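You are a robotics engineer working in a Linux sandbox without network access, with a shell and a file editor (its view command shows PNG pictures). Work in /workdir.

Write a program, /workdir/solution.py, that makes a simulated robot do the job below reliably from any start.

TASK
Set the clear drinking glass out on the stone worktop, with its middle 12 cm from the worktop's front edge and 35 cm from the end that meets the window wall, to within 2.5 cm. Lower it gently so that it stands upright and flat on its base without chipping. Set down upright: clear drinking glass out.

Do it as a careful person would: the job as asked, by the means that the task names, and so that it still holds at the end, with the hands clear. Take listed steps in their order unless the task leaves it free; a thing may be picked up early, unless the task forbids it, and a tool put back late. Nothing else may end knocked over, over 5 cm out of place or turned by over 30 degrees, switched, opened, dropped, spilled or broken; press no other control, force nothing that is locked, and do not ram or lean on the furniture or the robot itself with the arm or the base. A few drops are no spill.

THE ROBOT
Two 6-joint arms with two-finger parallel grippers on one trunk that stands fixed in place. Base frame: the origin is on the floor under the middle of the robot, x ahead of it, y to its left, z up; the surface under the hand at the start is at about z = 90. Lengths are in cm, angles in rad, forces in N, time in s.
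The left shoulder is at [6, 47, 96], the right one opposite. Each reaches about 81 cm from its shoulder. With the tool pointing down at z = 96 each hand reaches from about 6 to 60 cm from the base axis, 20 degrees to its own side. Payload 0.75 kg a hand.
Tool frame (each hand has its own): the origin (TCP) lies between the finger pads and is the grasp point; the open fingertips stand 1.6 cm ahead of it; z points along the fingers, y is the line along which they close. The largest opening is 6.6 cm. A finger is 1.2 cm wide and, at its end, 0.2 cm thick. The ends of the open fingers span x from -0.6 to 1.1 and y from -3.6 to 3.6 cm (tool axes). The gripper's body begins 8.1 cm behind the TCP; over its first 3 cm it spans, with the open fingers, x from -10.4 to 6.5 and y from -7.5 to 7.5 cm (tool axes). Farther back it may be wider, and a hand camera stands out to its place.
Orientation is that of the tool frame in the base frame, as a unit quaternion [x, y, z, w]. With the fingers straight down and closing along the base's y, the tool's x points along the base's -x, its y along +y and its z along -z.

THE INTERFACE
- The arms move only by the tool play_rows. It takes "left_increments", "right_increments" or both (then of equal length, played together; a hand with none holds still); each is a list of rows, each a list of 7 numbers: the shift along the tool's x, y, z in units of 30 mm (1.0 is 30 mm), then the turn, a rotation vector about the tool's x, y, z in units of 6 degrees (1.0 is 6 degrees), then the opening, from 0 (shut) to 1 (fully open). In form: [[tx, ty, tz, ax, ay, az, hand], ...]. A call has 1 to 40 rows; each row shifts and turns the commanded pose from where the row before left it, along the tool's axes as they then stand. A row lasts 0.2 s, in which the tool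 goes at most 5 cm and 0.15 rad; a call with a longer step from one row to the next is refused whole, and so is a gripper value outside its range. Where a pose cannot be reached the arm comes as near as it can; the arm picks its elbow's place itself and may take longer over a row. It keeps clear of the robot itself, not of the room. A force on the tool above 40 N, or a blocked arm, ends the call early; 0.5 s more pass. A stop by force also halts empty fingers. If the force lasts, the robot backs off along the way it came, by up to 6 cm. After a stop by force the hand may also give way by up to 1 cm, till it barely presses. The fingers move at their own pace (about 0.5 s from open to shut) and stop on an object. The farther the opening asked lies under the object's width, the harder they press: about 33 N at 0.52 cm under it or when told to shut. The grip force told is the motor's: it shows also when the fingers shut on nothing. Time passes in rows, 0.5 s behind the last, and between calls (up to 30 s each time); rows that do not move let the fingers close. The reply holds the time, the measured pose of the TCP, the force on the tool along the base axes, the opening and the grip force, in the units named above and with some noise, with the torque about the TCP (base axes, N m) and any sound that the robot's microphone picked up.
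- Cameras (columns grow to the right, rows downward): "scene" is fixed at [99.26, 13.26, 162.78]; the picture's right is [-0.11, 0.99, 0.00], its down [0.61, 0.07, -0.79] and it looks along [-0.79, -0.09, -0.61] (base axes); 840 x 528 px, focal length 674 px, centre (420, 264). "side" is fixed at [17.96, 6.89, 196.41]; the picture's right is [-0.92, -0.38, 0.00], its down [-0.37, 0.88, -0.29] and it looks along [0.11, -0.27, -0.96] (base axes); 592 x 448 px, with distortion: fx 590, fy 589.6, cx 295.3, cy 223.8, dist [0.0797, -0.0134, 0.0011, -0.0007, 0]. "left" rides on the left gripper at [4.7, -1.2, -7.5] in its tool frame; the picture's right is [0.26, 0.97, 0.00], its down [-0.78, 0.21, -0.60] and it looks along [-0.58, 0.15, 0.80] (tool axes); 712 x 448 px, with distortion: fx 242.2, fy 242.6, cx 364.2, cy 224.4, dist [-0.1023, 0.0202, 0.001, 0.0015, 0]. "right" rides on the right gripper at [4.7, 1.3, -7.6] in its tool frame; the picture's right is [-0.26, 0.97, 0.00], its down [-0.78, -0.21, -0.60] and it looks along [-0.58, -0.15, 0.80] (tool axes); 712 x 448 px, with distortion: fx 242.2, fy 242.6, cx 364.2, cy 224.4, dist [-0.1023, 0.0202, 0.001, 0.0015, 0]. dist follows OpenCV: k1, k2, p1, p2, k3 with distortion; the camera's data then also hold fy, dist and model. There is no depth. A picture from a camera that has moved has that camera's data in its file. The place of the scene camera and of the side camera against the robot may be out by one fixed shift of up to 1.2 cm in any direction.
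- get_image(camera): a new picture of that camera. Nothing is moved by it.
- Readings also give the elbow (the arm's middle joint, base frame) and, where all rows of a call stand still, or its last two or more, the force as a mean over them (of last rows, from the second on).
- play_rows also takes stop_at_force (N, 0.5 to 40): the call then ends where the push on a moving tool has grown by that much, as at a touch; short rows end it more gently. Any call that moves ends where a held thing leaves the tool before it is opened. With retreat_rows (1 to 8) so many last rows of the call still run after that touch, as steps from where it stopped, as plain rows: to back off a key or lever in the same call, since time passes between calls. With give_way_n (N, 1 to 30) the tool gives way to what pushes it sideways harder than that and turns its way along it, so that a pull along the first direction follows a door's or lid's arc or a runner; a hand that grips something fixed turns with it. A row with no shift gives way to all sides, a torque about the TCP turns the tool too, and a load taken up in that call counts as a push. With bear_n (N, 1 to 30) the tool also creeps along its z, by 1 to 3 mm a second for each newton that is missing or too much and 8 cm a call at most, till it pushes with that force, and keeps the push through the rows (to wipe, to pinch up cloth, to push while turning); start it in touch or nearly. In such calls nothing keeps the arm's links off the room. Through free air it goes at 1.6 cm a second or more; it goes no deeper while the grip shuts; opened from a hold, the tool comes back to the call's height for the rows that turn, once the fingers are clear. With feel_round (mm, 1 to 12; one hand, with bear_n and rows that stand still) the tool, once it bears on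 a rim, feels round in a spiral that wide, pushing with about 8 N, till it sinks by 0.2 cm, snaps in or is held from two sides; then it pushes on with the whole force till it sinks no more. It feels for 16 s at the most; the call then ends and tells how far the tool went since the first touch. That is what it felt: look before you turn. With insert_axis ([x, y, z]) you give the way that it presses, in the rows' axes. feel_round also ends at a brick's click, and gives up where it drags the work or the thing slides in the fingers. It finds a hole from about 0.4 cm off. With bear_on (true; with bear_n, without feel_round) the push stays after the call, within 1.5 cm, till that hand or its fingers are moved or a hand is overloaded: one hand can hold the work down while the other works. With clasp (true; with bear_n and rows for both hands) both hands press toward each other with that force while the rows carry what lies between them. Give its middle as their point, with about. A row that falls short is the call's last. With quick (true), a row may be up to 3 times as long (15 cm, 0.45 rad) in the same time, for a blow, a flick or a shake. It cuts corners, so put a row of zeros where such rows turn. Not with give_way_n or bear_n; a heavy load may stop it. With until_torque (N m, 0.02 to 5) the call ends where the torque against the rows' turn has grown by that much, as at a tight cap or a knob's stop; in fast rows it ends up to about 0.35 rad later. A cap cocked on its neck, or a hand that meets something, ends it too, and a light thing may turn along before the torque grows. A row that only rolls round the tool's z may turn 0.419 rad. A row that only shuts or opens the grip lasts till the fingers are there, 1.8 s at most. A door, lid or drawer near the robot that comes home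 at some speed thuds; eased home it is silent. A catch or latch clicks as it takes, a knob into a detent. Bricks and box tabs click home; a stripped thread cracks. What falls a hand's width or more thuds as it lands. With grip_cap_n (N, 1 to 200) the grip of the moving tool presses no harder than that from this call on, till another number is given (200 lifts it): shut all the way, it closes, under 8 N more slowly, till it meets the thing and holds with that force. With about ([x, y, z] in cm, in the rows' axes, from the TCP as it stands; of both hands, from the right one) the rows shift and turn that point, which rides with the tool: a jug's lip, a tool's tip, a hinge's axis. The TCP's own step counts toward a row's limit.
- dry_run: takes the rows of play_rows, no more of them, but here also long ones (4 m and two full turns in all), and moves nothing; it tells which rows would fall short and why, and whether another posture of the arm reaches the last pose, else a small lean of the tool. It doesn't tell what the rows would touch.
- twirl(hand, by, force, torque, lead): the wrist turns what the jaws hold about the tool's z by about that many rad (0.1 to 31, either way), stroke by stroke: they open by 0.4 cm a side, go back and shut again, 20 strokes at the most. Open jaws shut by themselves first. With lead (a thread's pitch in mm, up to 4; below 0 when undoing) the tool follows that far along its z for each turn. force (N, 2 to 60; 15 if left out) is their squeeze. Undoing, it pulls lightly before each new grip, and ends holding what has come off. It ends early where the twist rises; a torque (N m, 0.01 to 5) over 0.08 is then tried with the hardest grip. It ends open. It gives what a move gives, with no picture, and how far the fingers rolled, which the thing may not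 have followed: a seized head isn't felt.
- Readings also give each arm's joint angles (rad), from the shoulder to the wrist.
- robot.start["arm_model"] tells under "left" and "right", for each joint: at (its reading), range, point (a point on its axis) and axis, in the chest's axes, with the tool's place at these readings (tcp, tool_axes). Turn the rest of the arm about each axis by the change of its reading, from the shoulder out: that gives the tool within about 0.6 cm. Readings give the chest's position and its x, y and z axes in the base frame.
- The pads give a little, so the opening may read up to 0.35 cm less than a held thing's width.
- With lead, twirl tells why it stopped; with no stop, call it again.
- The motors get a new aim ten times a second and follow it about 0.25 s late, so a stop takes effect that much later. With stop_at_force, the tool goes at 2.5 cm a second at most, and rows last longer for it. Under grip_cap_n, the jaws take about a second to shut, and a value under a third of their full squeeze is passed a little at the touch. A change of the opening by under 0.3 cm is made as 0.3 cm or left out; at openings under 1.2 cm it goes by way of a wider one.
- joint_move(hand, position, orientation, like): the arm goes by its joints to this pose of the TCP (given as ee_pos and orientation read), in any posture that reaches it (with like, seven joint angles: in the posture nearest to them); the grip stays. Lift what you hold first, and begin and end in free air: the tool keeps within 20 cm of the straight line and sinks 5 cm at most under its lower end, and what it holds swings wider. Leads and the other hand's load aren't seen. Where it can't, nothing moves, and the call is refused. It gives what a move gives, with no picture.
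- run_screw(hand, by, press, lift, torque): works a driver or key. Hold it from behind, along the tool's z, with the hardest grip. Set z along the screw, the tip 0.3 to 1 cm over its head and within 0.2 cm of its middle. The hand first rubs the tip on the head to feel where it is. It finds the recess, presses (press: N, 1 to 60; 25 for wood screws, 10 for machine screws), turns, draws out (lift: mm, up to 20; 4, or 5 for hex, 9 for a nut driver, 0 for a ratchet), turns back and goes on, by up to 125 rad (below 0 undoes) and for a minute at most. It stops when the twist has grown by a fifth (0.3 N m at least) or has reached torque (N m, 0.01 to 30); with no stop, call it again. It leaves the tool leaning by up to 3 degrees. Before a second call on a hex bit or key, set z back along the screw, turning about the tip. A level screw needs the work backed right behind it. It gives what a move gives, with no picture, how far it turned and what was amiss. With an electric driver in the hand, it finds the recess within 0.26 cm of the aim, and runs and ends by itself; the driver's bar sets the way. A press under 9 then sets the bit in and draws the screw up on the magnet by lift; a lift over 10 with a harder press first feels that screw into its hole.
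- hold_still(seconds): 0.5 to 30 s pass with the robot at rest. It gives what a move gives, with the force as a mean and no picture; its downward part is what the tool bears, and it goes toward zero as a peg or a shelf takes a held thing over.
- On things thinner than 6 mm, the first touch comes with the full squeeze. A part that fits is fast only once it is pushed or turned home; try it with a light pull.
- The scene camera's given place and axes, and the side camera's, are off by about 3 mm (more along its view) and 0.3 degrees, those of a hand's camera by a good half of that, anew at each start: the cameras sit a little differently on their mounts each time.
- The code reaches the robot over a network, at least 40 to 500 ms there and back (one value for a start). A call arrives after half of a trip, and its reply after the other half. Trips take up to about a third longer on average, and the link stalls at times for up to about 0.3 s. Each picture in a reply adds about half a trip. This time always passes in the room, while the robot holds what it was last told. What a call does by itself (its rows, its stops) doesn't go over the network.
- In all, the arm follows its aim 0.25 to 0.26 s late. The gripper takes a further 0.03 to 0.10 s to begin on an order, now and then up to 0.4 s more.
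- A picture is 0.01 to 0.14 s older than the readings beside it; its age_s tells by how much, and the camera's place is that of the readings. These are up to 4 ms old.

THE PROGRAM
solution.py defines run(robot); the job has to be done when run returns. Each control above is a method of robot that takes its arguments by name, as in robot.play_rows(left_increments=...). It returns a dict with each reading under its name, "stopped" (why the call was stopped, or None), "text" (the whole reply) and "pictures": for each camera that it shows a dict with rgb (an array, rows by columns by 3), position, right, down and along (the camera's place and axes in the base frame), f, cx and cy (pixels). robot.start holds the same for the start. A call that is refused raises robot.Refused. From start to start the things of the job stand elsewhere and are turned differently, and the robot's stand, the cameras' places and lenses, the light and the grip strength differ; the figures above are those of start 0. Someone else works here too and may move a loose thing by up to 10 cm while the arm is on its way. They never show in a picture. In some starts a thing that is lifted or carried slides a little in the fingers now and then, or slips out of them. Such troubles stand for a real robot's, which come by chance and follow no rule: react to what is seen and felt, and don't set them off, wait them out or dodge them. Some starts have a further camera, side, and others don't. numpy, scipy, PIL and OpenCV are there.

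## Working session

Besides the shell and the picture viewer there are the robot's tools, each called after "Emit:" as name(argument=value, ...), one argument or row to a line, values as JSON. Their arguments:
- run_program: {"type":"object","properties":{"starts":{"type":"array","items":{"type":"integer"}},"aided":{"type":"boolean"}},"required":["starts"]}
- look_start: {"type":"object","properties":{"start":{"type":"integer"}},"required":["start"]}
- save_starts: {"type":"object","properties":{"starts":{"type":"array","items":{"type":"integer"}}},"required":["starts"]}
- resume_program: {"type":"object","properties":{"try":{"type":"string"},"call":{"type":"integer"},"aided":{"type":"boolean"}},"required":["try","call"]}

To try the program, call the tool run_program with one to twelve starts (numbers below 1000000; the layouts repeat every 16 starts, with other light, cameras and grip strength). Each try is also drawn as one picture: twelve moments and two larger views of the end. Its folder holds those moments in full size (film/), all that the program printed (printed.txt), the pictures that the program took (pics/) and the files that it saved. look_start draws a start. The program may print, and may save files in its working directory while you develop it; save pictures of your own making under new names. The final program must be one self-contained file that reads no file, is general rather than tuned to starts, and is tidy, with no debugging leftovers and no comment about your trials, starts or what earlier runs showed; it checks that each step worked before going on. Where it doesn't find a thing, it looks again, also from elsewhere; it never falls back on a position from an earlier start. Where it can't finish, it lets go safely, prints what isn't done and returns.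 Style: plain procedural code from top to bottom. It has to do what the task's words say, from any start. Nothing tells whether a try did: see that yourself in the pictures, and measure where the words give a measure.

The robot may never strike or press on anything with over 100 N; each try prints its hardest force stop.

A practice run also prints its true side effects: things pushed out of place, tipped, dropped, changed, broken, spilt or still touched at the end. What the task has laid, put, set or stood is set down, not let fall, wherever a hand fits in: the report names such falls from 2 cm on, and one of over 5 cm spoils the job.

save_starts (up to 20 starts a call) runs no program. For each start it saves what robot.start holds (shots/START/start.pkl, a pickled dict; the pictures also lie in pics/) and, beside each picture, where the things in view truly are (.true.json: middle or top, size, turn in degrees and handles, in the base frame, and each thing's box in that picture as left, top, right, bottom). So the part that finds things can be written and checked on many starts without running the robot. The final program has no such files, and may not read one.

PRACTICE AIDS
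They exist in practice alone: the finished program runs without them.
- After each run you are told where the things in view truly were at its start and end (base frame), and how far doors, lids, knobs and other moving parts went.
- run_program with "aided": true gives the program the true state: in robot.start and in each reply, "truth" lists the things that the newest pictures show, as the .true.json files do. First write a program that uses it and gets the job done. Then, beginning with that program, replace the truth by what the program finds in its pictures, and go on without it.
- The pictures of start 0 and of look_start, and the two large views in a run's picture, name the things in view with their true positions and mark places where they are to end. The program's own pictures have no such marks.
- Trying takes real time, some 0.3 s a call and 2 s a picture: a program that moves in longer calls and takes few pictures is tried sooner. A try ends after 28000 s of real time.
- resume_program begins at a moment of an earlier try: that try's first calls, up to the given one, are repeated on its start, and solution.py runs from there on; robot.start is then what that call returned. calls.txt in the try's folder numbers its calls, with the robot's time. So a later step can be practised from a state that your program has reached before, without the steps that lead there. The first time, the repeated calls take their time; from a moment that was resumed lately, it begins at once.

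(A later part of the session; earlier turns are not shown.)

Emit:
run_program(
  starts=[112,113,114,115,116,117,118,119],
  aided=false,
)

```text
start 112: the program ran to its end; ended at 55 s after 42 calls; force stops 0; side effects: none; picture: runs/015_start112/film.png
truly, at the start (base frame, cm): tumbler middle [39.6, -11.7, 94.6], turned -152.0 degrees; front worktop top [38.5, 35.0, 90.0], turned -90.0 degrees; oven temperature dial middle [23.7, 56.5, 80.6], turned to 0.0 degrees (shut 0.0, open 260.0); small dark pancake middle [59.2, -27.8, 92.9]; front right knob middle [57.7, 61.5, 91.6], turned to 0.0 degrees (shut 0.0, open 160.0); strawberry middle [62.0, -48.7, 93.3], turned -157.0 degrees; strawberry middle [62.8, -45.5, 93.0], turned -86.0 degrees; strawberry middle [64.2, -43.4, 93.7], turned -30.0 degrees; back right knob middle [57.7, 69.5, 91.6], turned to 0.0 degrees (shut 0.0, open 160.0); butter pat middle [58.8, -10.9, 93.2]; cooling rack middle [65.0, -27.5, 90.8], turned -88.0 degrees; strawberry middle [65.7, -46.9, 95.6], turned -73.0 degrees; butter dish middle [58.5, -9.5, 92.8], turned -90.0 degrees; bowl of strawberries middle [65.0, -48.0, 93.4], turned -90.0 degrees; butter pat middle [58.3, -8.0, 93.2]
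truly, at the end (base frame, cm): tumbler middle [37.6, -30.0, 94.6], turned -173.0 degrees; front worktop top [38.5, 35.0, 90.0], turned -90.0 degrees; strawberry middle [62.0, -48.7, 93.3], turned -157.0 degrees; small dark pancake middle [59.2, -27.8, 92.9]; strawberry middle [62.8, -45.5, 93.0], turned -86.0 degrees; strawberry middle [64.2, -43.4, 93.7], turned -30.0 degrees; strawberry middle [65.7, -46.9, 95.6], turned -73.0 degrees; oven temperature dial middle [23.7, 56.5, 80.6], turned to 0.0 degrees (shut 0.0, open 260.0); bowl of strawberries middle [65.0, -48.0, 93.4], turned -90.0 degrees; strawberry middle [66.2, -51.0, 95.4], turned 96.0 degrees; strawberry middle [65.3, -48.4, 92.3], turned 139.0 degrees; strawberry middle [65.0, -51.4, 93.2], turned 153.0 degrees; strawberry middle [67.0, -44.9, 93.0], turned -78.0 degrees; front right knob middle [57.7, 61.5, 91.6], turned to 0.0 degrees (shut 0.0, open 160.0); strawberry middle [68.0, -48.9, 93.2], turned 14.0 degrees; cooling rack middle [65.0, -27.5, 90.8], turned -88.0 degrees
truly, parts that move: oven temperature dial turns from 0 (shut) to 260 (open) degrees: 0 at the start, 0 to 0 on the way, 0 at the end; front right knob turns from 0 (shut) to 160 (open) degrees: 0 at the start, 0 to 0 on the way, 0 at the end; back right knob turns from 0 (shut) to 160 (open) degrees: 0 at the start, 0 to 0 on the way, 0 at the end; top kitchen unit drawer slides from 0 (shut) to 475 (open) mm: 0 at the start, 0 to 0 on the way, 0 at the end
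Done: the glass stands upright, 0.1 cm from its place.

start 113: the program ran to its end; ended at 62 s after 43 calls; force stops 0; side effects: none; picture: runs/015_start113/film.png
truly, at the start (base frame, cm): tumbler middle [49.0, -12.8, 94.6], turned -89.0 degrees; front worktop top [43.5, 35.0, 90.0], turned -90.0 degrees; oven temperature dial middle [28.7, 56.5, 80.6], turned to 0.0 degrees (shut 0.0, open 260.0); strawberry middle [67.0, -48.7, 93.3], turned -157.0 degrees; strawberry middle [67.8, -45.5, 93.0], turned -86.0 degrees; small dark pancake middle [64.2, -27.8, 92.9]; strawberry middle [69.2, -43.4, 93.7], turned -30.0 degrees; strawberry middle [70.7, -46.9, 95.6], turned -73.0 degrees; bowl of strawberries middle [70.0, -48.0, 93.4], turned -90.0 degrees; strawberry middle [71.2, -51.0, 95.4], turned 96.0 degrees; strawberry middle [70.0, -51.4, 93.2], turned 153.0 degrees; strawberry middle [70.3, -48.4, 92.3], turned 139.0 degrees; front right knob middle [62.7, 61.5, 91.6], turned to 0.0 degrees (shut 0.0, open 160.0); strawberry middle [72.0, -44.9, 93.0], turned -78.0 degrees; strawberry middle [73.0, -48.9, 93.2], turned 14.0 degrees
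truly, at the end (base frame, cm): tumbler middle [42.5, -30.2, 94.6], turned -101.0 degrees; front worktop top [43.5, 35.0, 90.0], turned -90.0 degrees; oven temperature dial middle [28.7, 56.5, 80.6], turned to 0.0 degrees (shut 0.0, open 260.0); strawberry middle [67.0, -48.7, 93.3], turned -157.0 degrees; small dark pancake middle [64.2, -27.8, 92.9]; strawberry middle [67.8, -45.5, 93.0], turned -86.0 degrees; strawberry middle [69.2, -43.4, 93.7], turned -30.0 degrees; strawberry middle [70.7, -46.9, 95.6], turned -73.0 degrees; bowl of strawberries middle [70.0, -48.0, 93.4], turned -90.0 degrees; strawberry middle [71.2, -51.0, 95.4], turned 96.0 degrees; strawberry middle [70.0, -51.4, 93.2], turned 153.0 degrees; strawberry middle [70.3, -48.4, 92.3], turned 139.0 degrees; front right knob middle [62.7, 61.5, 91.6], turned to 0.0 degrees (shut 0.0, open 160.0); strawberry middle [72.0, -44.9, 93.0], turned -78.0 degrees; cooling rack middle [70.0, -27.5, 90.8], turned -88.0 degrees; strawberry middle [73.0, -48.9, 93.2], turned 14.0 degrees
truly, parts that move: oven temperature dial turns from 0 (shut) to 260 (open) degrees: 0 at the start, 0 to 0 on the way, 0 at the end; front right knob turns from 0 (shut) to 160 (open) degrees: 0 at the start, 0 to 0 on the way, 0 at the end; top kitchen unit drawer slides from 0 (shut) to 475 (open) mm: 0 at the start, 0 to 0 on the way, 0 at the end
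Done: the glass stands upright, 0.3 cm from its place.

start 114: the program ran to its end; ended at 58 s after 41 calls; force stops 0; side effects: none; picture: runs/015_start114/film.png
truly, at the start (base frame, cm): tumbler middle [38.8, -6.6, 94.6], turned 102.0 degrees; front worktop top [38.5, 35.0, 90.0], turned -90.0 degrees; front right knob middle [57.7, 61.5, 91.6], turned to 0.0 degrees (shut 0.0, open 160.0); back right knob middle [57.7, 69.5, 91.6], turned to 0.0 degrees (shut 0.0, open 160.0); strawberry middle [62.0, -48.7, 93.3], turned -157.0 degrees; oven temperature dial middle [23.7, 56.5, 80.6], turned to 0.0 degrees (shut 0.0, open 260.0); small dark pancake middle [59.2, -27.8, 92.9]; strawberry middle [62.8, -45.6, 93.0], turned -86.0 degrees; strawberry middle [64.2, -43.5, 93.7], turned -30.0 degrees; strawberry middle [65.7, -46.9, 95.6], turned -73.0 degrees; bowl of strawberries middle [65.0, -48.0, 93.4], turned -90.0 degrees; strawberry middle [66.2, -51.0, 95.4], turned 96.0 degrees; strawberry middle [65.0, -51.4, 93.2], turned 153.0 degrees; strawberry middle [65.3, -48.4, 92.3], turned 139.0 degrees; golden pancake middle [74.9, 60.9, 96.0]; back left knob middle [57.7, 77.5, 91.6], turned to 0.0 degrees (shut 0.0, open 160.0)
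truly, at the end (base frame, cm): tumbler middle [37.6, -30.5, 94.6], turned 82.0 degrees; front worktop top [38.5, 35.0, 90.0], turned -90.0 degrees; front right knob middle [57.7, 61.5, 91.6], turned to 0.0 degrees (shut 0.0, open 160.0); strawberry middle [62.0, -48.7, 93.3], turned -157.0 degrees; small dark pancake middle [59.2, -27.8, 92.9]; strawberry middle [62.8, -45.6, 93.0], turned -86.0 degrees; strawberry middle [64.2, -43.5, 93.7], turned -30.0 degrees; strawberry middle [65.7, -46.9, 95.6], turned -73.0 degrees; back right knob middle [57.7, 69.5, 91.6], turned to 0.0 degrees (shut 0.0, open 160.0); bowl of strawberries middle [65.0, -48.0, 93.4], turned -90.0 degrees; strawberry middle [66.2, -51.0, 95.4], turned 96.0 degrees; strawberry middle [65.3, -48.4, 92.3], turned 139.0 degrees; strawberry middle [65.0, -51.4, 93.2], turned 153.0 degrees; oven temperature dial middle [23.7, 56.5, 80.6], turned to 0.0 degrees (shut 0.0, open 260.0); strawberry middle [67.0, -44.9, 93.0], turned -78.0 degrees; strawberry middle [68.0, -48.9, 93.2], turned 14.0 degrees
truly, parts that move: front right knob turns from 0 (shut) to 160 (open) degrees: 0 at the start, 0 to 0 on the way, 0 at the end; back right knob turns from 0 (shut) to 160 (open) degrees: 0 at the start, 0 to 0 on the way, 0 at the end; oven temperature dial turns from 0 (shut) to 260 (open) degrees: 0 at the start, 0 to 0 on the way, 0 at the end; back left knob turns from 0 (shut) to 160 (open) degrees: 0 at the start, 0 to 0 on the way, 0 at the end; top kitchen unit drawer slides from 0 (shut) to 475 (open) mm: 0 at the start, 0 to 0 on the way, 0 at the end
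Done: the glass stands upright, 0.4 cm from its place.

start 115: the program ran to its end; ended at 64 s after 42 calls; force stops 0; side effects: none; picture: runs/015_start115/film.png
truly, at the start (base frame, cm): tumbler middle [35.2, -18.3, 94.6], turned 35.0 degrees; front worktop top [38.5, 30.0, 90.0], turned -90.0 degrees; front right knob middle [57.7, 56.5, 91.6], turned to 0.0 degrees (shut 0.0, open 160.0); back right knob middle [57.7, 64.5, 91.6], turned to 0.0 degrees (shut 0.0, open 160.0); small dark pancake middle [59.2, -32.8, 92.9]; oven temperature dial middle [23.7, 51.5, 80.6], turned to 0.0 degrees (shut 0.0, open 260.0); back left knob middle [57.7, 72.5, 91.6], turned to 0.0 degrees (shut 0.0, open 160.0); butter pat middle [58.8, -15.9, 93.2]; butter dish middle [58.5, -14.5, 92.8], turned -90.0 degrees; butter pat middle [58.3, -13.0, 93.2]; cooling rack middle [65.0, -32.5, 90.8], turned -88.0 degrees; golden pancake middle [74.9, 55.9, 96.0]; strawberry middle [64.2, -48.4, 93.7], turned -30.0 degrees; strawberry middle [62.0, -53.7, 93.3], turned -157.0 degrees; strawberry middle [65.7, -51.9, 95.6], turned -73.0 degrees; bowl of strawberries middle [65.0, -53.0, 93.4], turned -90.0 degrees
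truly, at the end (base frame, cm): tumbler middle [37.5, -35.6, 94.6], turned 8.0 degrees; front worktop top [38.5, 30.0, 90.0], turned -90.0 degrees; front right knob middle [57.7, 56.5, 91.6], turned to 0.0 degrees (shut 0.0, open 160.0); back right knob middle [57.7, 64.5, 91.6], turned to 0.0 degrees (shut 0.0, open 160.0); oven temperature dial middle [23.7, 51.5, 80.6], turned to 0.0 degrees (shut 0.0, open 260.0); small dark pancake middle [59.2, -32.8, 92.9]; back left knob middle [57.7, 72.5, 91.6], turned to 0.0 degrees (shut 0.0, open 160.0); strawberry middle [62.0, -53.7, 93.3], turned -157.0 degrees; strawberry middle [62.8, -50.5, 93.0], turned -86.0 degrees; strawberry middle [64.2, -48.4, 93.7], turned -30.0 degrees; golden pancake middle [74.9, 55.9, 96.0]; strawberry middle [65.7, -51.9, 95.6], turned -73.0 degrees; bowl of strawberries middle [65.0, -53.0, 93.4], turned -90.0 degrees; cooling rack middle [65.0, -32.5, 90.8], turned -88.0 degrees; strawberry middle [66.2, -56.0, 95.4], turned 96.0 degrees; strawberry middle [65.3, -53.4, 92.3], turned 139.0 degrees
truly, parts that move: front right knob turns from 0 (shut) to 160 (open) degrees: 0 at the start, 0 to 0 on the way, 0 at the end; back right knob turns from 0 (shut) to 160 (open) degrees: 0 at the start, 0 to 0 on the way, 0 at the end; oven temperature dial turns from 0 (shut) to 260 (open) degrees: 0 at the start, 0 to 0 on the way, 0 at the end; back left knob turns from 0 (shut) to 160 (open) degrees: 0 at the start, 0 to 0 on the way, 0 at the end; front left knob turns from 0 (shut) to 160 (open) degrees: 0 at the start, 0 to 0 on the way, 0 at the end; top kitchen unit drawer slides from 0 (shut) to 475 (open) mm: 0 at the start, 0 to 0 on the way, 0 at the end
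Done: the glass stands upright, 0.3 cm from its place.

start 116: the program ran to its end; ended at 64 s after 50 calls; force stops 0; side effects: none; picture: runs/015_start116/film.png
truly, at the start (base frame, cm): tumbler middle [41.2, -10.0, 94.6], turned -67.0 degrees; front worktop top [43.5, 35.0, 90.0], turned -90.0 degrees; oven temperature dial middle [28.7, 56.5, 80.6], turned to 0.0 degrees (shut 0.0, open 260.0); small dark pancake middle [64.2, -27.8, 92.9]; strawberry middle [67.0, -48.7, 93.3], turned -157.0 degrees; front right knob middle [62.7, 61.5, 91.6], turned to 0.0 degrees (shut 0.0, open 160.0); strawberry middle [67.8, -45.5, 93.0], turned -86.0 degrees; strawberry middle [69.2, -43.4, 93.7], turned -30.0 degrees; strawberry middle [70.7, -46.9, 95.6], turned -73.0 degrees
truly, at the end (base frame, cm): tumbler middle [42.6, -29.6, 94.6], turned -75.0 degrees; front worktop top [43.5, 35.0, 90.0], turned -90.0 degrees; oven temperature dial middle [28.7, 56.5, 80.6], turned to 0.0 degrees (shut 0.0, open 260.0); strawberry middle [67.0, -48.7, 93.3], turned -157.0 degrees; small dark pancake middle [64.2, -27.8, 92.9]; strawberry middle [67.8, -45.5, 93.0], turned -86.0 degrees; strawberry middle [69.2, -43.4, 93.7], turned -30.0 degrees; strawberry middle [70.7, -46.9, 95.6], turned -73.0 degrees; bowl of strawberries middle [70.0, -48.0, 93.4], turned -90.0 degrees; strawberry middle [71.2, -51.0, 95.4], turned 96.0 degrees; strawberry middle [70.0, -51.4, 93.2], turned 153.0 degrees; strawberry middle [70.3, -48.4, 92.3], turned 139.0 degrees; front right knob middle [62.7, 61.5, 91.6], turned to 0.0 degrees (shut 0.0, open 160.0); strawberry middle [72.0, -44.9, 93.0], turned -78.0 degrees; cooling rack middle [70.0, -27.5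, 90.8], turned -88.0 degrees
truly, parts that move: oven temperature dial turns from 0 (shut) to 260 (open) degrees: 0 at the start, 0 to 0 on the way, 0 at the end; front right knob turns from 0 (shut) to 160 (open) degrees: 0 at the start, 0 to 0 on the way, 0 at the end; top kitchen unit drawer slides from 0 (shut) to 475 (open) mm: 0 at the start, 0 to 0 on the way, 0 at the end
Done: the glass stands upright, 0.1 cm from its place.

start 117: the program ran to its end; ended at 72 s after 42 calls; force stops 0; side effects: none; picture: runs/015_start117/film.png
truly, at the start (base frame, cm): tumbler middle [49.6, -4.7, 94.6], turned -24.0 degrees; front worktop top [48.5, 35.0, 90.0], turned -90.0 degrees; oven temperature dial middle [33.7, 56.5, 80.6], turned to 0.0 degrees (shut 0.0, open 260.0); front right knob middle [67.7, 61.5, 91.6], turned to 0.0 degrees (shut 0.0, open 160.0); back right knob middle [67.7, 69.5, 91.6], turned to 0.0 degrees (shut 0.0, open 160.0); back left knob middle [67.7, 77.5, 91.6], turned to 0.0 degrees (shut 0.0, open 160.0); oven mode dial middle [33.7, 90.5, 80.6], turned to 0.0 degrees (shut 0.0, open 270.0); small dark pancake middle [69.2, -27.8, 92.9]; front left knob middle [67.7, 85.5, 91.6], turned to 0.0 degrees (shut 0.0, open 160.0); strawberry middle [72.0, -48.7, 93.3], turned -157.0 degrees; strawberry middle [72.8, -45.6, 93.0], turned -86.0 degrees; strawberry middle [74.2, -43.5, 93.7], turned -30.0 degrees; strawberry middle [75.7, -46.9, 95.6], turned -73.0 degrees; bowl of strawberries middle [75.0, -48.0, 93.4], turned -90.0 degrees; strawberry middle [75.3, -48.4, 92.3], turned 139.0 degrees; cooling rack middle [75.0, -27.5, 90.8], turned -88.0 degrees
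truly, at the end (base frame, cm): tumbler middle [47.5, -30.6, 94.6], turned -45.0 degrees; front worktop top [48.5, 35.0, 90.0], turned -90.0 degrees; oven temperature dial middle [33.7, 56.5, 80.6], turned to 0.0 degrees (shut 0.0, open 260.0); front right knob middle [67.7, 61.5, 91.6], turned to 0.0 degrees (shut 0.0, open 160.0); back right knob middle [67.7, 69.5, 91.6], turned to 0.0 degrees (shut 0.0, open 160.0); back left knob middle [67.7, 77.5, 91.6], turned to 0.0 degrees (shut 0.0, open 160.0); oven mode dial middle [33.7, 90.5, 80.6], turned to 0.0 degrees (shut 0.0, open 270.0); front left knob middle [67.7, 85.5, 91.6], turned to 0.0 degrees (shut 0.0, open 160.0); small dark pancake middle [69.2, -27.8, 92.9]; strawberry middle [72.0, -48.7, 93.3], turned -157.0 degrees; strawberry middle [72.8, -45.6, 93.0], turned -86.0 degrees; strawberry middle [74.2, -43.5, 93.7], turned -30.0 degrees; strawberry middle [75.7, -46.9, 95.6], turned -73.0 degrees
truly, parts that move: oven temperature dial turns from 0 (shut) to 260 (open) degrees: 0 at the start, 0 to 0 on the way, 0 at the end; front right knob turns from 0 (shut) to 160 (open) degrees: 0 at the start, 0 to 0 on the way, 0 at the end; back right knob turns from 0 (shut) to 160 (open) degrees: 0 at the start, 0 to 0 on the way, 0 at the end; back left knob turns from 0 (shut) to 160 (open) degrees: 0 at the start, 0 to 0 on the way, 0 at the end; oven mode dial turns from 0 (shut) to 270 (open) degrees: 0 at the start, 0 to 0 on the way, 0 at the end; front left knob turns from 0 (shut) to 160 (open) degrees: 0 at the start, 0 to 0 on the way, 0 at the end; top kitchen unit drawer slides from 0 (shut) to 475 (open) mm: 0 at the start, 0 to 0 on the way, 0 at the end
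Done: the glass stands upright, 0.4 cm from its place.

start 118: the program ran to its end; ended at 56 s after 44 calls; force stops 0; side effects: none; picture: runs/015_start118/film.png
truly, at the start (base frame, cm): tumbler middle [37.4, -7.8, 94.6], turned 112.0 degrees; front worktop top [43.5, 35.0, 90.0], turned -90.0 degrees; oven temperature dial middle [28.7, 56.5, 80.6], turned to 0.0 degrees (shut 0.0, open 260.0); front right knob middle [62.7, 61.5, 91.6], turned to 0.0 degrees (shut 0.0, open 160.0); back left knob middle [62.7, 77.5, 91.6], turned to 0.0 degrees (shut 0.0, open 160.0); serving plate middle [70.8, 19.5, 93.0], turned -90.0 degrees; top kitchen unit drawer middle [54.7, 15.8, 77.8], slid to 0.0 (shut 0.0, open 47.5); golden pancake middle [79.9, 60.9, 96.0]
truly, at the end (base frame, cm): tumbler middle [42.7, -30.1, 94.6], turned 86.0 degrees; front worktop top [43.5, 35.0, 90.0], turned -90.0 degrees; oven temperature dial middle [28.7, 56.5, 80.6], turned to 0.0 degrees (shut 0.0, open 260.0); front right knob middle [62.7, 61.5, 91.6], turned to 0.0 degrees (shut 0.0, open 160.0); strawberry middle [67.0, -48.7, 93.3], turned -157.0 degrees; small dark pancake middle [64.2, -27.8, 92.9]; strawberry middle [67.8, -45.6, 93.0], turned -86.0 degrees; back left knob middle [62.7, 77.5, 91.6], turned to 0.0 degrees (shut 0.0, open 160.0); strawberry middle [69.2, -43.5, 93.7], turned -30.0 degrees; strawberry middle [70.7, -46.9, 95.6], turned -73.0 degrees; bowl of strawberries middle [70.0, -48.0, 93.4], turned -90.0 degrees; strawberry middle [71.2, -51.0, 95.4], turned 96.0 degrees; strawberry middle [70.0, -51.4, 93.2], turned 153.0 degrees; strawberry middle [70.3, -48.4, 92.3], turned 139.0 degrees; strawberry middle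 [72.0, -44.9, 93.0], turned -78.0 degrees; serving plate middle [70.8, 19.5, 93.0], turned -90.0 degrees
truly, parts that move: oven temperature dial turns from 0 (shut) to 260 (open) degrees: 0 at the start, 0 to 0 on the way, 0 at the end; front right knob turns from 0 (shut) to 160 (open) degrees: 0 at the start, 0 to 0 on the way, 0 at the end; back left knob turns from 0 (shut) to 160 (open) degrees: 0 at the start, 0 to 0 on the way, 0 at the end; top kitchen unit drawer slides from 0 (shut) to 475 (open) mm: 0 at the start, 0 to 0 on the way, 0 at the end
Done: the glass stands upright, 0.1 cm from its place.

start 119: the program ran to its end; ended at 69 s after 44 calls; force stops 0; side effects: none; picture: runs/015_start119/film.png
truly, at the start (base frame, cm): tumbler middle [43.4, -5.5, 94.6], turned -8.0 degrees; front worktop top [38.5, 35.0, 90.0], turned -90.0 degrees; small dark pancake middle [59.2, -27.8, 92.9]; strawberry middle [62.0, -48.7, 93.3], turned -157.0 degrees; butter pat middle [58.3, -8.1, 93.2]; strawberry middle [62.8, -45.6, 93.0], turned -86.0 degrees; butter dish middle [58.5, -9.5, 92.8], turned -90.0 degrees; strawberry middle [64.2, -43.5, 93.7], turned -30.0 degrees; butter pat middle [58.8, -11.0, 93.2]; strawberry middle [65.7, -46.9, 95.6], turned -73.0 degrees; bowl of strawberries middle [65.0, -48.0, 93.4], turned -90.0 degrees; strawberry middle [66.2, -51.0, 95.4], turned 96.0 degrees; strawberry middle [65.3, -48.4, 92.3], turned 139.0 degrees; strawberry middle [65.0, -51.4, 93.2], turned 153.0 degrees; strawberry middle [67.0, -44.9, 93.0], turned -78.0 degrees; cooling rack middle [65.0, -27.5, 90.8], turned -88.0 degrees
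truly, at the end (base frame, cm): tumbler middle [37.6, -30.1, 94.6], turned -21.0 degrees; front worktop top [38.5, 35.0, 90.0], turned -90.0 degrees; strawberry middle [62.0, -48.7, 93.3], turned -157.0 degrees; small dark pancake middle [59.2, -27.8, 92.9]; strawberry middle [62.8, -45.6, 93.0], turned -86.0 degrees; strawberry middle [64.2, -43.5, 93.7], turned -30.0 degrees; strawberry middle [65.7, -46.9, 95.6], turned -73.0 degrees; bowl of strawberries middle [65.0, -48.0, 93.4], turned -90.0 degrees; strawberry middle [66.2, -51.0, 95.4], turned 96.0 degrees; strawberry middle [65.3, -48.4, 92.3], turned 139.0 degrees; strawberry middle [65.0, -51.4, 93.2], turned 153.0 degrees; front right knob middle [57.7, 61.5, 91.6], turned to 0.0 degrees (shut 0.0, open 160.0); strawberry middle [67.0, -44.9, 93.0], turned -78.0 degrees; oven temperature dial middle [23.7, 56.5, 80.6], turned to 0.0 degrees (shut 0.0, open 260.0); cooling rack middle [65.0, -27.5, 90.8], turned -88.0 degrees; back right knob middle [57.7, 69.5, 91.6], turned to 0.0 degrees (shut 0.0, open 160.0)
truly, parts that move: front right knob turns from 0 (shut) to 160 (open) degrees: 0 at the start, 0 to 0 on the way, 0 at the end; oven temperature dial turns from 0 (shut) to 260 (open) degrees: 0 at the start, 0 to 0 on the way, 0 at the end; back right knob turns from 0 (shut) to 160 (open) degrees: 0 at the start, 0 to 0 on the way, 0 at the end; top kitchen unit drawer slides from 0 (shut) to 475 (open) mm: 0 at the start, 0 to 0 on the way, 0 at the end; second kitchen unit drawer slides from 0 (shut) to 475 (open) mm: 0 at the start, 0 to 0 on the way, 0 at the end
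Done: the glass stands upright, 0.2 cm from its place.
```

View /workdir/runs/015_start117/film.png

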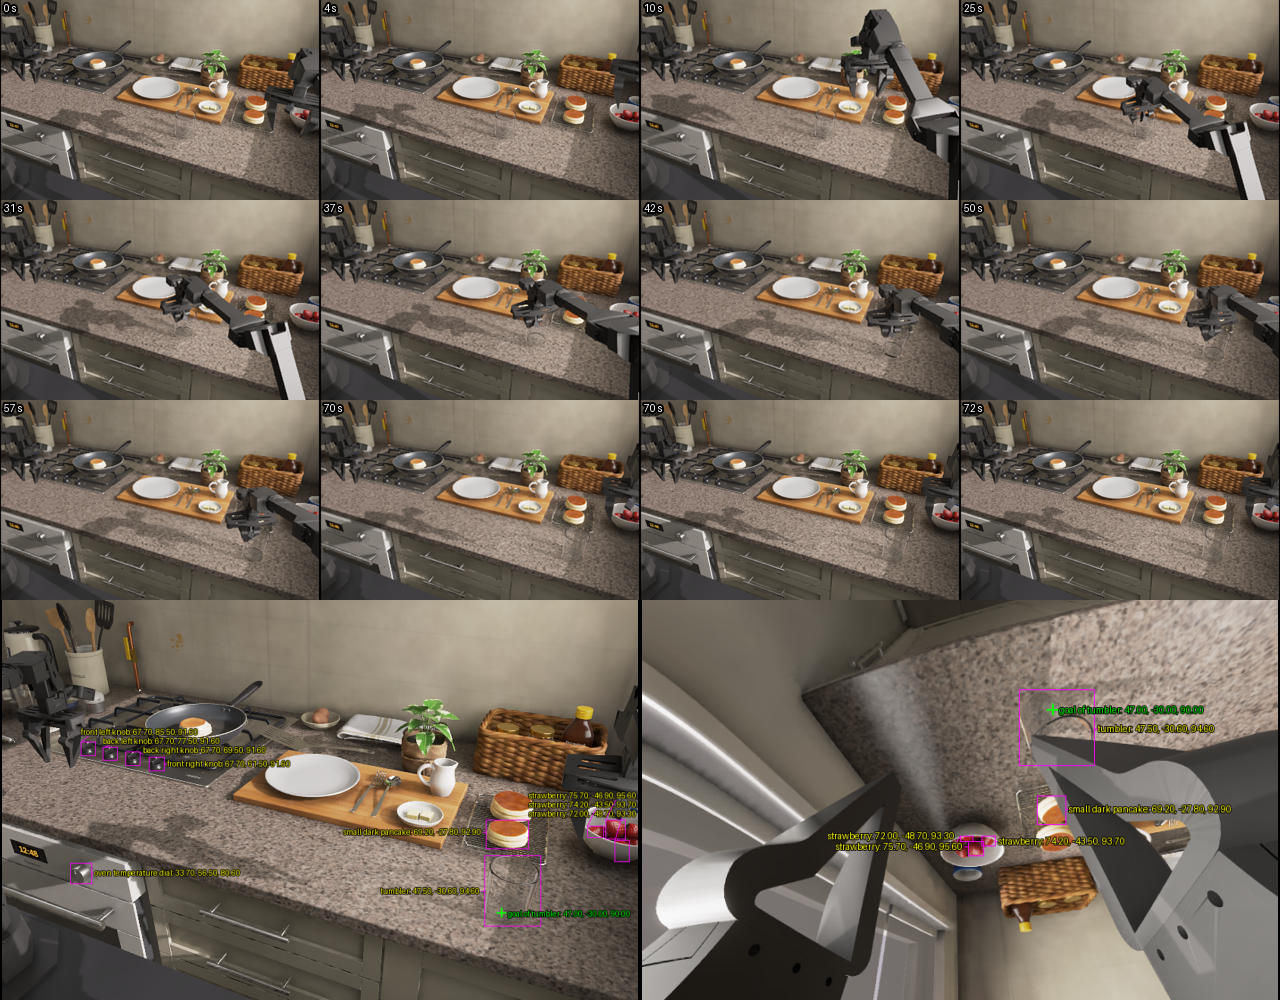

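Emit:
run_program(
  starts=[120,121,122,123,124,125,126,127],
  aided=false,
)

```text
start 120: the program ran to its end; ended at 141 s after 121 calls; force stops 0; side effects: none; picture: runs/016_start120/film.png
truly, at the start (base frame, cm): tumbler middle [42.4, -2.8, 94.6], turned 34.0 degrees; front worktop top [38.5, 35.0, 90.0], turned -90.0 degrees; front right knob middle [57.7, 61.5, 91.6], turned to 0.0 degrees (shut 0.0, open 160.0); back right knob middle [57.7, 69.5, 91.6], turned to 0.0 degrees (shut 0.0, open 160.0); small dark pancake middle [59.2, -27.8, 92.9]; back left knob middle [57.7, 77.5, 91.6], turned to 0.0 degrees (shut 0.0, open 160.0); oven temperature dial middle [23.7, 56.5, 80.6], turned to 0.0 degrees (shut 0.0, open 260.0); strawberry middle [62.8, -45.6, 93.0], turned -86.0 degrees; strawberry middle [64.2, -43.5, 93.7], turned -30.0 degrees; cooling rack middle [65.0, -27.5, 90.8], turned -88.0 degrees; strawberry middle [62.0, -48.7, 93.3], turned -157.0 degrees; strawberry middle [65.7, -46.9, 95.6], turned -73.0 degrees; butter pat middle [58.8, -11.0, 93.2]; bowl of strawberries middle [65.0, -48.0, 93.4], turned -90.0 degrees; strawberry middle [65.3, -48.4, 92.3], turned 139.0 degrees; strawberry middle [67.0, -44.9, 93.0], turned -78.0 degrees
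truly, at the end (base frame, cm): tumbler middle [37.4, -30.4, 94.6], turned 5.0 degrees; front worktop top [38.5, 35.0, 90.0], turned -90.0 degrees; front right knob middle [57.7, 61.5, 91.6], turned to 0.0 degrees (shut 0.0, open 160.0); back right knob middle [57.7, 69.5, 91.6], turned to 0.0 degrees (shut 0.0, open 160.0); back left knob middle [57.7, 77.5, 91.6], turned to 0.0 degrees (shut 0.0, open 160.0); oven temperature dial middle [23.7, 56.5, 80.6], turned to 0.0 degrees (shut 0.0, open 260.0); front left knob middle [57.7, 85.5, 91.6], turned to 0.0 degrees (shut 0.0, open 160.0); strawberry middle [62.0, -48.7, 93.3], turned -157.0 degrees; small dark pancake middle [59.2, -27.8, 92.9]; golden pancake middle [74.9, 60.9, 96.0]; strawberry middle [62.8, -45.6, 93.0], turned -86.0 degrees; strawberry middle [64.2, -43.5, 93.7], turned -30.0 degrees; strawberry middle [65.7, -46.9, 95.6], turned -73.0 degrees; bowl of strawberries middle [65.0, -48.0, 93.4], turned -90.0 degrees; strawberry middle [66.2, -51.0, 95.4], turned 96.0 degrees; strawberry middle [65.3, -48.4, 92.3], turned 139.0 degrees
truly, parts that move: front right knob turns from 0 (shut) to 160 (open) degrees: 0 at the start, 0 to 0 on the way, 0 at the end; back right knob turns from 0 (shut) to 160 (open) degrees: 0 at the start, 0 to 0 on the way, 0 at the end; back left knob turns from 0 (shut) to 160 (open) degrees: 0 at the start, 0 to 0 on the way, 0 at the end; oven temperature dial turns from 0 (shut) to 260 (open) degrees: 0 at the start, 0 to 0 on the way, 0 at the end; front left knob turns from 0 (shut) to 160 (open) degrees: 0 at the start, 0 to 0 on the way, 0 at the end; oven mode dial turns from 0 (shut) to 270 (open) degrees: 0 at the start, 0 to 0 on the way, 0 at the end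; top kitchen unit drawer slides from 0 (shut) to 475 (open) mm: 0 at the start, 0 to 0 on the way, 0 at the end
Done: the glass stands upright, 0.2 cm from its place.

start 121: the program ran to its end; ended at 136 s after 104 calls; force stops 0; side effects: none; picture: runs/016_start121/film.png
truly, at the start (base frame, cm): tumbler middle [48.5, -2.1, 94.6], turned 165.0 degrees; front worktop top [43.5, 30.0, 90.0], turned -90.0 degrees; oven temperature dial middle [28.7, 51.5, 80.6], turned to 0.0 degrees (shut 0.0, open 260.0); front right knob middle [62.7, 56.5, 91.6], turned to 0.0 degrees (shut 0.0, open 160.0); small dark pancake middle [64.2, -32.8, 92.9]; back right knob middle [62.7, 64.5, 91.6], turned to 0.0 degrees (shut 0.0, open 160.0); butter pat middle [63.8, -16.0, 93.2]; butter dish middle [63.5, -14.5, 92.8], turned -90.0 degrees; butter pat middle [63.3, -13.1, 93.2]
truly, at the end (base frame, cm): tumbler middle [42.4, -35.0, 94.6], turned 155.0 degrees; front worktop top [43.5, 30.0, 90.0], turned -90.0 degrees; oven temperature dial middle [28.7, 51.5, 80.6], turned to 0.0 degrees (shut 0.0, open 260.0); small dark pancake middle [64.2, -32.8, 92.9]; strawberry middle [67.0, -53.7, 93.3], turned -157.0 degrees; strawberry middle [67.7, -50.6, 93.0], turned -86.0 degrees; strawberry middle [69.2, -48.5, 93.7], turned -30.0 degrees; front right knob middle [62.7, 56.5, 91.6], turned to 0.0 degrees (shut 0.0, open 160.0); strawberry middle [70.7, -51.9, 95.6], turned -73.0 degrees; cooling rack middle [70.0, -32.5, 90.8], turned -88.0 degrees; bowl of strawberries middle [70.0, -53.0, 93.4], turned -90.0 degrees; strawberry middle [70.3, -53.4, 92.3], turned 139.0 degrees; strawberry middle [71.2, -56.0, 95.4], turned 96.0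 degrees; butter pat middle [63.8, -16.0, 93.2]; strawberry middle [70.0, -56.4, 93.2], turned 153.0 degrees; strawberry middle [72.0, -49.9, 93.0], turned -78.0 degrees
truly, parts that move: oven temperature dial turns from 0 (shut) to 260 (open) degrees: 0 at the start, 0 to 0 on the way, 0 at the end; front right knob turns from 0 (shut) to 160 (open) degrees: 0 at the start, 0 to 0 on the way, 0 at the end; back right knob turns from 0 (shut) to 160 (open) degrees: 0 at the start, 0 to 0 on the way, 0 at the end; top kitchen unit drawer slides from 0 (shut) to 475 (open) mm: 0 at the start, 0 to 0 on the way, 0 at the end; second kitchen unit drawer slides from 0 (shut) to 475 (open) mm: 0 at the start, 0 to 0 on the way, 0 at the end
Done: the glass stands upright, 0.1 cm from its place.

start 122: the program ran to its end; ended at 73 s after 52 calls; force stops 0; side effects: none; picture: runs/016_start122/film.png
truly, at the start (base frame, cm): tumbler middle [34.7, -5.1, 94.6], turned 116.0 degrees; front worktop top [43.5, 35.0, 90.0], turned -90.0 degrees; front right knob middle [62.7, 61.5, 91.6], turned to 0.0 degrees (shut 0.0, open 160.0); oven temperature dial middle [28.7, 56.5, 80.6], turned to 0.0 degrees (shut 0.0, open 260.0); strawberry middle [67.0, -48.7, 93.3], turned -157.0 degrees; small dark pancake middle [64.2, -27.8, 92.9]; back right knob middle [62.7, 69.5, 91.6], turned to 0.0 degrees (shut 0.0, open 160.0); strawberry middle [67.8, -45.6, 93.0], turned -86.0 degrees; strawberry middle [69.2, -43.5, 93.7], turned -30.0 degrees; strawberry middle [70.7, -46.9, 95.6], turned -73.0 degrees; bowl of strawberries middle [70.0, -48.0, 93.4], turned -90.0 degrees; strawberry middle [70.3, -48.4, 92.3], turned 139.0 degrees; strawberry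 middle [70.0, -51.4, 93.2], turned 153.0 degrees; strawberry middle [71.2, -51.0, 95.4], turned 96.0 degrees; strawberry middle [72.0, -44.9, 93.0], turned -78.0 degrees; cooling rack middle [70.0, -27.5, 90.8], turned -88.0 degrees
truly, at the end (base frame, cm): tumbler middle [42.7, -30.4, 94.6], turned 91.0 degrees; front worktop top [43.5, 35.0, 90.0], turned -90.0 degrees; front right knob middle [62.7, 61.5, 91.6], turned to 0.0 degrees (shut 0.0, open 160.0); oven temperature dial middle [28.7, 56.5, 80.6], turned to 0.0 degrees (shut 0.0, open 260.0); back right knob middle [62.7, 69.5, 91.6], turned to 0.0 degrees (shut 0.0, open 160.0); strawberry middle [67.0, -48.7, 93.3], turned -157.0 degrees; small dark pancake middle [64.2, -27.8, 92.9]; strawberry middle [67.8, -45.6, 93.0], turned -86.0 degrees; strawberry middle [69.2, -43.5, 93.7], turned -30.0 degrees; strawberry middle [70.7, -46.9, 95.6], turned -73.0 degrees; bowl of strawberries middle [70.0, -48.0, 93.4], turned -90.0 degrees; strawberry middle [71.2, -51.0, 95.4], turned 96.0 degrees; strawberry middle [70.0, -51.4, 93.2], turned 153.0 degrees; strawberry middle [70.3, -48.4, 92.3], turned 139.0 degrees; strawberry middle [72.0, -44.9, 93.0], turned -78.0 degrees; strawberry middle [73.0, -48.9, 93.2], turned 14.0 degrees
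truly, parts that move: front right knob turns from 0 (shut) to 160 (open) degrees: 0 at the start, 0 to 0 on the way, 0 at the end; oven temperature dial turns from 0 (shut) to 260 (open) degrees: 0 at the start, 0 to 0 on the way, 0 at the end; back right knob turns from 0 (shut) to 160 (open) degrees: 0 at the start, 0 to 0 on the way, 0 at the end; top kitchen unit drawer slides from 0 (shut) to 475 (open) mm: 0 at the start, 0 to 0 on the way, 0 at the end; back left knob turns from 0 (shut) to 160 (open) degrees: 0 at the start, 0 to 0 on the way, 0 at the end
Done: the glass stands upright, 0.2 cm from its place.

start 123: the program ran to its end; ended at 73 s after 49 calls; force stops 0; side effects: none; picture: runs/016_start123/film.png
truly, at the start (base frame, cm): tumbler middle [36.9, -2.8, 94.6], turned -161.0 degrees; butter pat middle [63.3, -8.1, 93.2]; butter dish middle [63.5, -9.5, 92.8], turned -90.0 degrees; butter pat middle [63.8, -11.0, 93.2]; top kitchen unit drawer middle [54.7, 15.8, 77.8], slid to 0.0 (shut 0.0, open 47.5); small dark pancake middle [64.2, -27.8, 92.9]
truly, at the end (base frame, cm): tumbler middle [42.7, -30.1, 94.6], turned 174.0 degrees; small dark pancake middle [64.2, -27.8, 92.9]; strawberry middle [67.0, -48.7, 93.3], turned -157.0 degrees; oven temperature dial middle [28.7, 56.5, 80.6], turned to 0.0 degrees (shut 0.0, open 260.0); strawberry middle [67.8, -45.6, 93.0], turned -86.0 degrees; strawberry middle [69.2, -43.5, 93.7], turned -30.0 degrees; strawberry middle [70.7, -46.9, 95.6], turned -73.0 degrees; bowl of strawberries middle [70.0, -48.0, 93.4], turned -90.0 degrees; strawberry middle [71.2, -51.0, 95.4], turned 96.0 degrees; strawberry middle [70.3, -48.4, 92.3], turned 139.0 degrees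; strawberry middle [70.0, -51.4, 93.2], turned 153.0 degrees; strawberry middle [72.0, -44.9, 93.0], turned -78.0 degrees; cooling rack middle [70.0, -27.5, 90.8], turned -88.0 degrees
truly, parts that move: top kitchen unit drawer slides from 0 (shut) to 475 (open) mm: 0 at the start, 0 to 0 on the way, 0 at the end; oven temperature dial turns from 0 (shut) to 260 (open) degrees: 0 at the start, 0 to 0 on the way, 0 at the end; front right knob turns from 0 (shut) to 160 (open) degrees: 0 at the start, 0 to 0 on the way, 0 at the end; second kitchen unit drawer slides from 0 (shut) to 475 (open) mm: 0 at the start, 0 to 0 on the way, 0 at the end
Done: the glass stands upright, 0.2 cm from its place.

start 124: the program ran to its end; ended at 61 s after 46 calls; force stops 0; side effects: none; picture: runs/016_start124/film.png
truly, at the start (base frame, cm): tumbler middle [38.2, -2.5, 94.6], turned 37.0 degrees; front worktop top [38.5, 30.0, 90.0], turned -90.0 degrees; oven temperature dial middle [23.7, 51.5, 80.6], turned to 0.0 degrees (shut 0.0, open 260.0); front right knob middle [57.7, 56.5, 91.6], turned to 0.0 degrees (shut 0.0, open 160.0); small dark pancake middle [59.2, -32.8, 92.9]; back right knob middle [57.7, 64.5, 91.6], turned to 0.0 degrees (shut 0.0, open 160.0); butter pat middle [58.8, -16.0, 93.2]; butter dish middle [58.5, -14.5, 92.8], turned -90.0 degrees; butter pat middle [58.3, -13.1, 93.2]; cooling rack middle [65.0, -32.5, 90.8], turned -88.0 degrees; back left knob middle [57.7, 72.5, 91.6], turned to 0.0 degrees (shut 0.0, open 160.0)
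truly, at the end (base frame, cm): tumbler middle [37.7, -35.3, 94.6], turned 4.0 degrees; front worktop top [38.5, 30.0, 90.0], turned -90.0 degrees; small dark pancake middle [59.2, -32.8, 92.9]; oven temperature dial middle [23.7, 51.5, 80.6], turned to 0.0 degrees (shut 0.0, open 260.0); strawberry middle [62.0, -53.7, 93.3], turned -157.0 degrees; strawberry middle [62.7, -50.6, 93.0], turned -86.0 degrees; strawberry middle [64.2, -48.5, 93.7], turned -30.0 degrees; front right knob middle [57.7, 56.5, 91.6], turned to 0.0 degrees (shut 0.0, open 160.0); strawberry middle [65.7, -51.9, 95.6], turned -73.0 degrees; bowl of strawberries middle [65.0, -53.0, 93.4], turned -90.0 degrees; cooling rack middle [65.0, -32.5, 90.8], turned -88.0 degrees; strawberry middle [66.2, -56.0, 95.4], turned 96.0 degrees; strawberry middle [65.3, -53.4, 92.3], turned 139.0 degrees; strawberry middle [67.0, -49.9, 93.0], turned -78.0 degrees; strawberry middle [65.0, -56.4, 93.2], turned 153.0 degrees; back right knob middle [57.7, 64.5, 91.6], turned to 0.0 degrees (shut 0.0, open 160.0)
truly, parts that move: oven temperature dial turns from 0 (shut) to 260 (open) degrees: 0 at the start, 0 to 0 on the way, 0 at the end; front right knob turns from 0 (shut) to 160 (open) degrees: 0 at the start, 0 to 0 on the way, 0 at the end; back right knob turns from 0 (shut) to 160 (open) degrees: 0 at the start, 0 to 0 on the way, 0 at the end; back left knob turns from 0 (shut) to 160 (open) degrees: 0 at the start, 0 to 0 on the way, 0 at the end; top kitchen unit drawer slides from 0 (shut) to 475 (open) mm: 0 at the start, 0 to 0 on the way, 0 at the end; second kitchen unit drawer slides from 0 (shut) to 475 (open) mm: 0 at the start, 0 to 0 on the way, 0 at the end
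Done: the glass stands upright, 0.2 cm from its place.

start 125: the program ran to its end; ended at 132 s after 89 calls; force stops 0; side effects: none; picture: runs/016_start125/film.png
truly, at the start (base frame, cm): tumbler middle [46.3, -1.0, 94.6], turned -31.0 degrees; front worktop top [43.5, 35.0, 90.0], turned -90.0 degrees; front right knob middle [62.7, 61.5, 91.6], turned to 0.0 degrees (shut 0.0, open 160.0); oven temperature dial middle [28.7, 56.5, 80.6], turned to 0.0 degrees (shut 0.0, open 260.0); back right knob middle [62.7, 69.5, 91.6], turned to 0.0 degrees (shut 0.0, open 160.0); back left knob middle [62.7, 77.5, 91.6], turned to 0.0 degrees (shut 0.0, open 160.0); front left knob middle [62.7, 85.5, 91.6], turned to 0.0 degrees (shut 0.0, open 160.0); oven mode dial middle [28.7, 90.5, 80.6], turned to 0.0 degrees (shut 0.0, open 270.0); golden pancake middle [79.9, 60.9, 96.0]; small dark pancake middle [64.2, -27.8, 92.9]
truly, at the end (base frame, cm): tumbler middle [42.7, -29.8, 94.6], turned -78.0 degrees; front worktop top [43.5, 35.0, 90.0], turned -90.0 degrees; oven temperature dial middle [28.7, 56.5, 80.6], turned to 0.0 degrees (shut 0.0, open 260.0); small dark pancake middle [64.2, -27.8, 92.9]; strawberry middle [67.0, -48.7, 93.3], turned -157.0 degrees; strawberry middle [67.8, -45.5, 93.0], turned -86.0 degrees; strawberry middle [69.2, -43.4, 93.7], turned -30.0 degrees; front right knob middle [62.7, 61.5, 91.6], turned to 0.0 degrees (shut 0.0, open 160.0); strawberry middle [70.7, -46.9, 95.6], turned -73.0 degrees; bowl of strawberries middle [70.0, -48.0, 93.4], turned -90.0 degrees; strawberry middle [71.2, -51.0, 95.4], turned 96.0 degrees; strawberry middle [70.0, -51.4, 93.2], turned 153.0 degrees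; strawberry middle [70.3, -48.4, 92.3], turned 139.0 degrees; strawberry middle [72.0, -44.9, 93.0], turned -78.0 degrees; cooling rack middle [70.0, -27.5, 90.8], turned -88.0 degrees; strawberry middle [73.0, -48.9, 93.2], turned 14.0 degrees
truly, parts that move: front right knob turns from 0 (shut) to 160 (open) degrees: 0 at the start, 0 to 0 on the way, 0 at the end; oven temperature dial turns from 0 (shut) to 260 (open) degrees: 0 at the start, 0 to 0 on the way, 0 at the end; back right knob turns from 0 (shut) to 160 (open) degrees: 0 at the start, 0 to 0 on the way, 0 at the end; back left knob turns from 0 (shut) to 160 (open) degrees: 0 at the start, 0 to 0 on the way, 0 at the end; front left knob turns from 0 (shut) to 160 (open) degrees: 0 at the start, 0 to 0 on the way, 0 at the end; oven mode dial turns from 0 (shut) to 270 (open) degrees: 0 at the start, 0 to 0 on the way, 0 at the end; top kitchen unit drawer slides from 0 (shut) to 475 (open) mm: 0 at the start, 0 to 0 on the way, 0 at the end; second kitchen unit drawer slides from 0 (shut) to 475 (open) mm: 0 at the start, 0 to 0 on the way, 0 at the end
Done: the glass stands upright, 0.2 cm from its place.

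start 126: the program ran to its end; ended at 55 s after 41 calls; force stops 0; side effects: none; picture: runs/016_start126/film.png
truly, at the start (base frame, cm): tumbler middle [46.4, -11.0, 94.6], turned 18.0 degrees; front worktop top [43.5, 35.0, 90.0], turned -90.0 degrees; front right knob middle [62.7, 61.5, 91.6], turned to 0.0 degrees (shut 0.0, open 160.0); oven temperature dial middle [28.7, 56.5, 80.6], turned to 0.0 degrees (shut 0.0, open 260.0); strawberry middle [67.0, -48.7, 93.3], turned -157.0 degrees; back right knob middle [62.7, 69.5, 91.6], turned to 0.0 degrees (shut 0.0, open 160.0); small dark pancake middle [64.2, -27.8, 92.9]; strawberry middle [67.8, -45.5, 93.0], turned -86.0 degrees; strawberry middle [69.2, -43.4, 93.7], turned -30.0 degrees; strawberry middle [70.7, -46.9, 95.6], turned -73.0 degrees; bowl of strawberries middle [70.0, -48.0, 93.4], turned -90.0 degrees; strawberry middle [71.2, -51.0, 95.4], turned 96.0 degrees; strawberry middle [70.0, -51.4, 93.2], turned 153.0 degrees; strawberry middle [70.3, -48.4, 92.3], turned 139.0 degrees; strawberry middle [72.0, -44.9, 93.0], turned -78.0 degrees; strawberry middle [73.0, -48.9, 93.2], turned 14.0 degrees
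truly, at the end (base frame, cm): tumbler middle [42.6, -30.1, 94.6], turned 4.0 degrees; front worktop top [43.5, 35.0, 90.0], turned -90.0 degrees; front right knob middle [62.7, 61.5, 91.6], turned to 0.0 degrees (shut 0.0, open 160.0); oven temperature dial middle [28.7, 56.5, 80.6], turned to 0.0 degrees (shut 0.0, open 260.0); back right knob middle [62.7, 69.5, 91.6], turned to 0.0 degrees (shut 0.0, open 160.0); strawberry middle [67.0, -48.7, 93.3], turned -157.0 degrees; small dark pancake middle [64.2, -27.8, 92.9]; strawberry middle [67.8, -45.5, 93.0], turned -86.0 degrees; strawberry middle [69.2, -43.4, 93.7], turned -30.0 degrees; strawberry middle [70.7, -46.9, 95.6], turned -73.0 degrees; bowl of strawberries middle [70.0, -48.0, 93.4], turned -90.0 degrees; strawberry middle [71.2, -51.0, 95.4], turned 96.0 degrees; strawberry middle [70.0, -51.4, 93.2], turned 153.0 degrees; strawberry middle [70.3, -48.4, 92.3], turned 139.0 degrees; strawberry middle [72.0, -44.9, 93.0], turned -78.0 degrees; strawberry middle [73.0, -48.9, 93.2], turned 14.0 degrees
truly, parts that move: front right knob turns from 0 (shut) to 160 (open) degrees: 0 at the start, 0 to 0 on the way, 0 at the end; oven temperature dial turns from 0 (shut) to 260 (open) degrees: 0 at the start, 0 to 0 on the way, 0 at the end; back right knob turns from 0 (shut) to 160 (open) degrees: 0 at the start, 0 to 0 on the way, 0 at the end; top kitchen unit drawer slides from 0 (shut) to 475 (open) mm: 0 at the start, 0 to 0 on the way, 0 at the end
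Done: the glass stands upright, 0.2 cm from its place.

start 127: the program ran to its end; ended at 54 s after 41 calls; force stops 0; side effects: none; picture: runs/016_start127/film.png
truly, at the start (base frame, cm): tumbler middle [39.1, -14.7, 94.6], turned 49.0 degrees; front worktop top [38.5, 35.0, 90.0], turned -90.0 degrees; front right knob middle [57.7, 61.5, 91.6], turned to 0.0 degrees (shut 0.0, open 160.0); oven temperature dial middle [23.7, 56.5, 80.6], turned to 0.0 degrees (shut 0.0, open 260.0); back left knob middle [57.7, 77.5, 91.6], turned to 0.0 degrees (shut 0.0, open 160.0); golden pancake middle [74.9, 60.9, 96.0]; serving plate middle [65.8, 19.5, 93.0], turned -90.0 degrees; small dark pancake middle [59.2, -27.8, 92.9]; top kitchen unit drawer middle [49.7, 15.8, 77.8], slid to 0.0 (shut 0.0, open 47.5); frying pan middle [84.2, 59.3, 97.7], turned -4.0 degrees; front left knob middle [57.7, 85.5, 91.6], turned to 0.0 degrees (shut 0.0, open 160.0)
truly, at the end (base frame, cm): tumbler middle [37.6, -30.3, 94.6], turned 32.0 degrees; front worktop top [38.5, 35.0, 90.0], turned -90.0 degrees; front right knob middle [57.7, 61.5, 91.6], turned to 0.0 degrees (shut 0.0, open 160.0); oven temperature dial middle [23.7, 56.5, 80.6], turned to 0.0 degrees (shut 0.0, open 260.0); strawberry middle [62.0, -48.7, 93.3], turned -157.0 degrees; small dark pancake middle [59.2, -27.8, 92.9]; strawberry middle [62.8, -45.6, 93.0], turned -86.0 degrees; strawberry middle [64.2, -43.5, 93.7], turned -30.0 degrees; strawberry middle [65.7, -46.9, 95.6], turned -73.0 degrees; back left knob middle [57.7, 77.5, 91.6], turned to 0.0 degrees (shut 0.0, open 160.0); bowl of strawberries middle [65.0, -48.0, 93.4], turned -90.0 degrees; strawberry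 middle [66.2, -51.0, 95.4], turned 96.0 degrees; strawberry middle [65.3, -48.4, 92.3], turned 139.0 degrees; strawberry middle [65.0, -51.4, 93.2], turned 153.0 degrees; golden pancake middle [74.9, 60.9, 96.0]; strawberry middle [67.0, -44.9, 93.0], turned -78.0 degrees
truly, parts that move: front right knob turns from 0 (shut) to 160 (open) degrees: 0 at the start, 0 to 0 on the way, 0 at the end; oven temperature dial turns from 0 (shut) to 260 (open) degrees: 0 at the start, 0 to 0 on the way, 0 at the end; back left knob turns from 0 (shut) to 160 (open) degrees: 0 at the start, 0 to 0 on the way, 0 at the end; top kitchen unit drawer slides from 0 (shut) to 475 (open) mm: 0 at the start, 0 to 0 on the way, 0 at the end; front left knob turns from 0 (shut) to 160 (open) degrees: 0 at the start, 0 to 0 on the way, 0 at the end; back right knob turns from 0 (shut) to 160 (open) degrees: 0 at the start, 0 to 0 on the way, 0 at the end
Done: the glass stands upright, 0.3 cm from its place.
```

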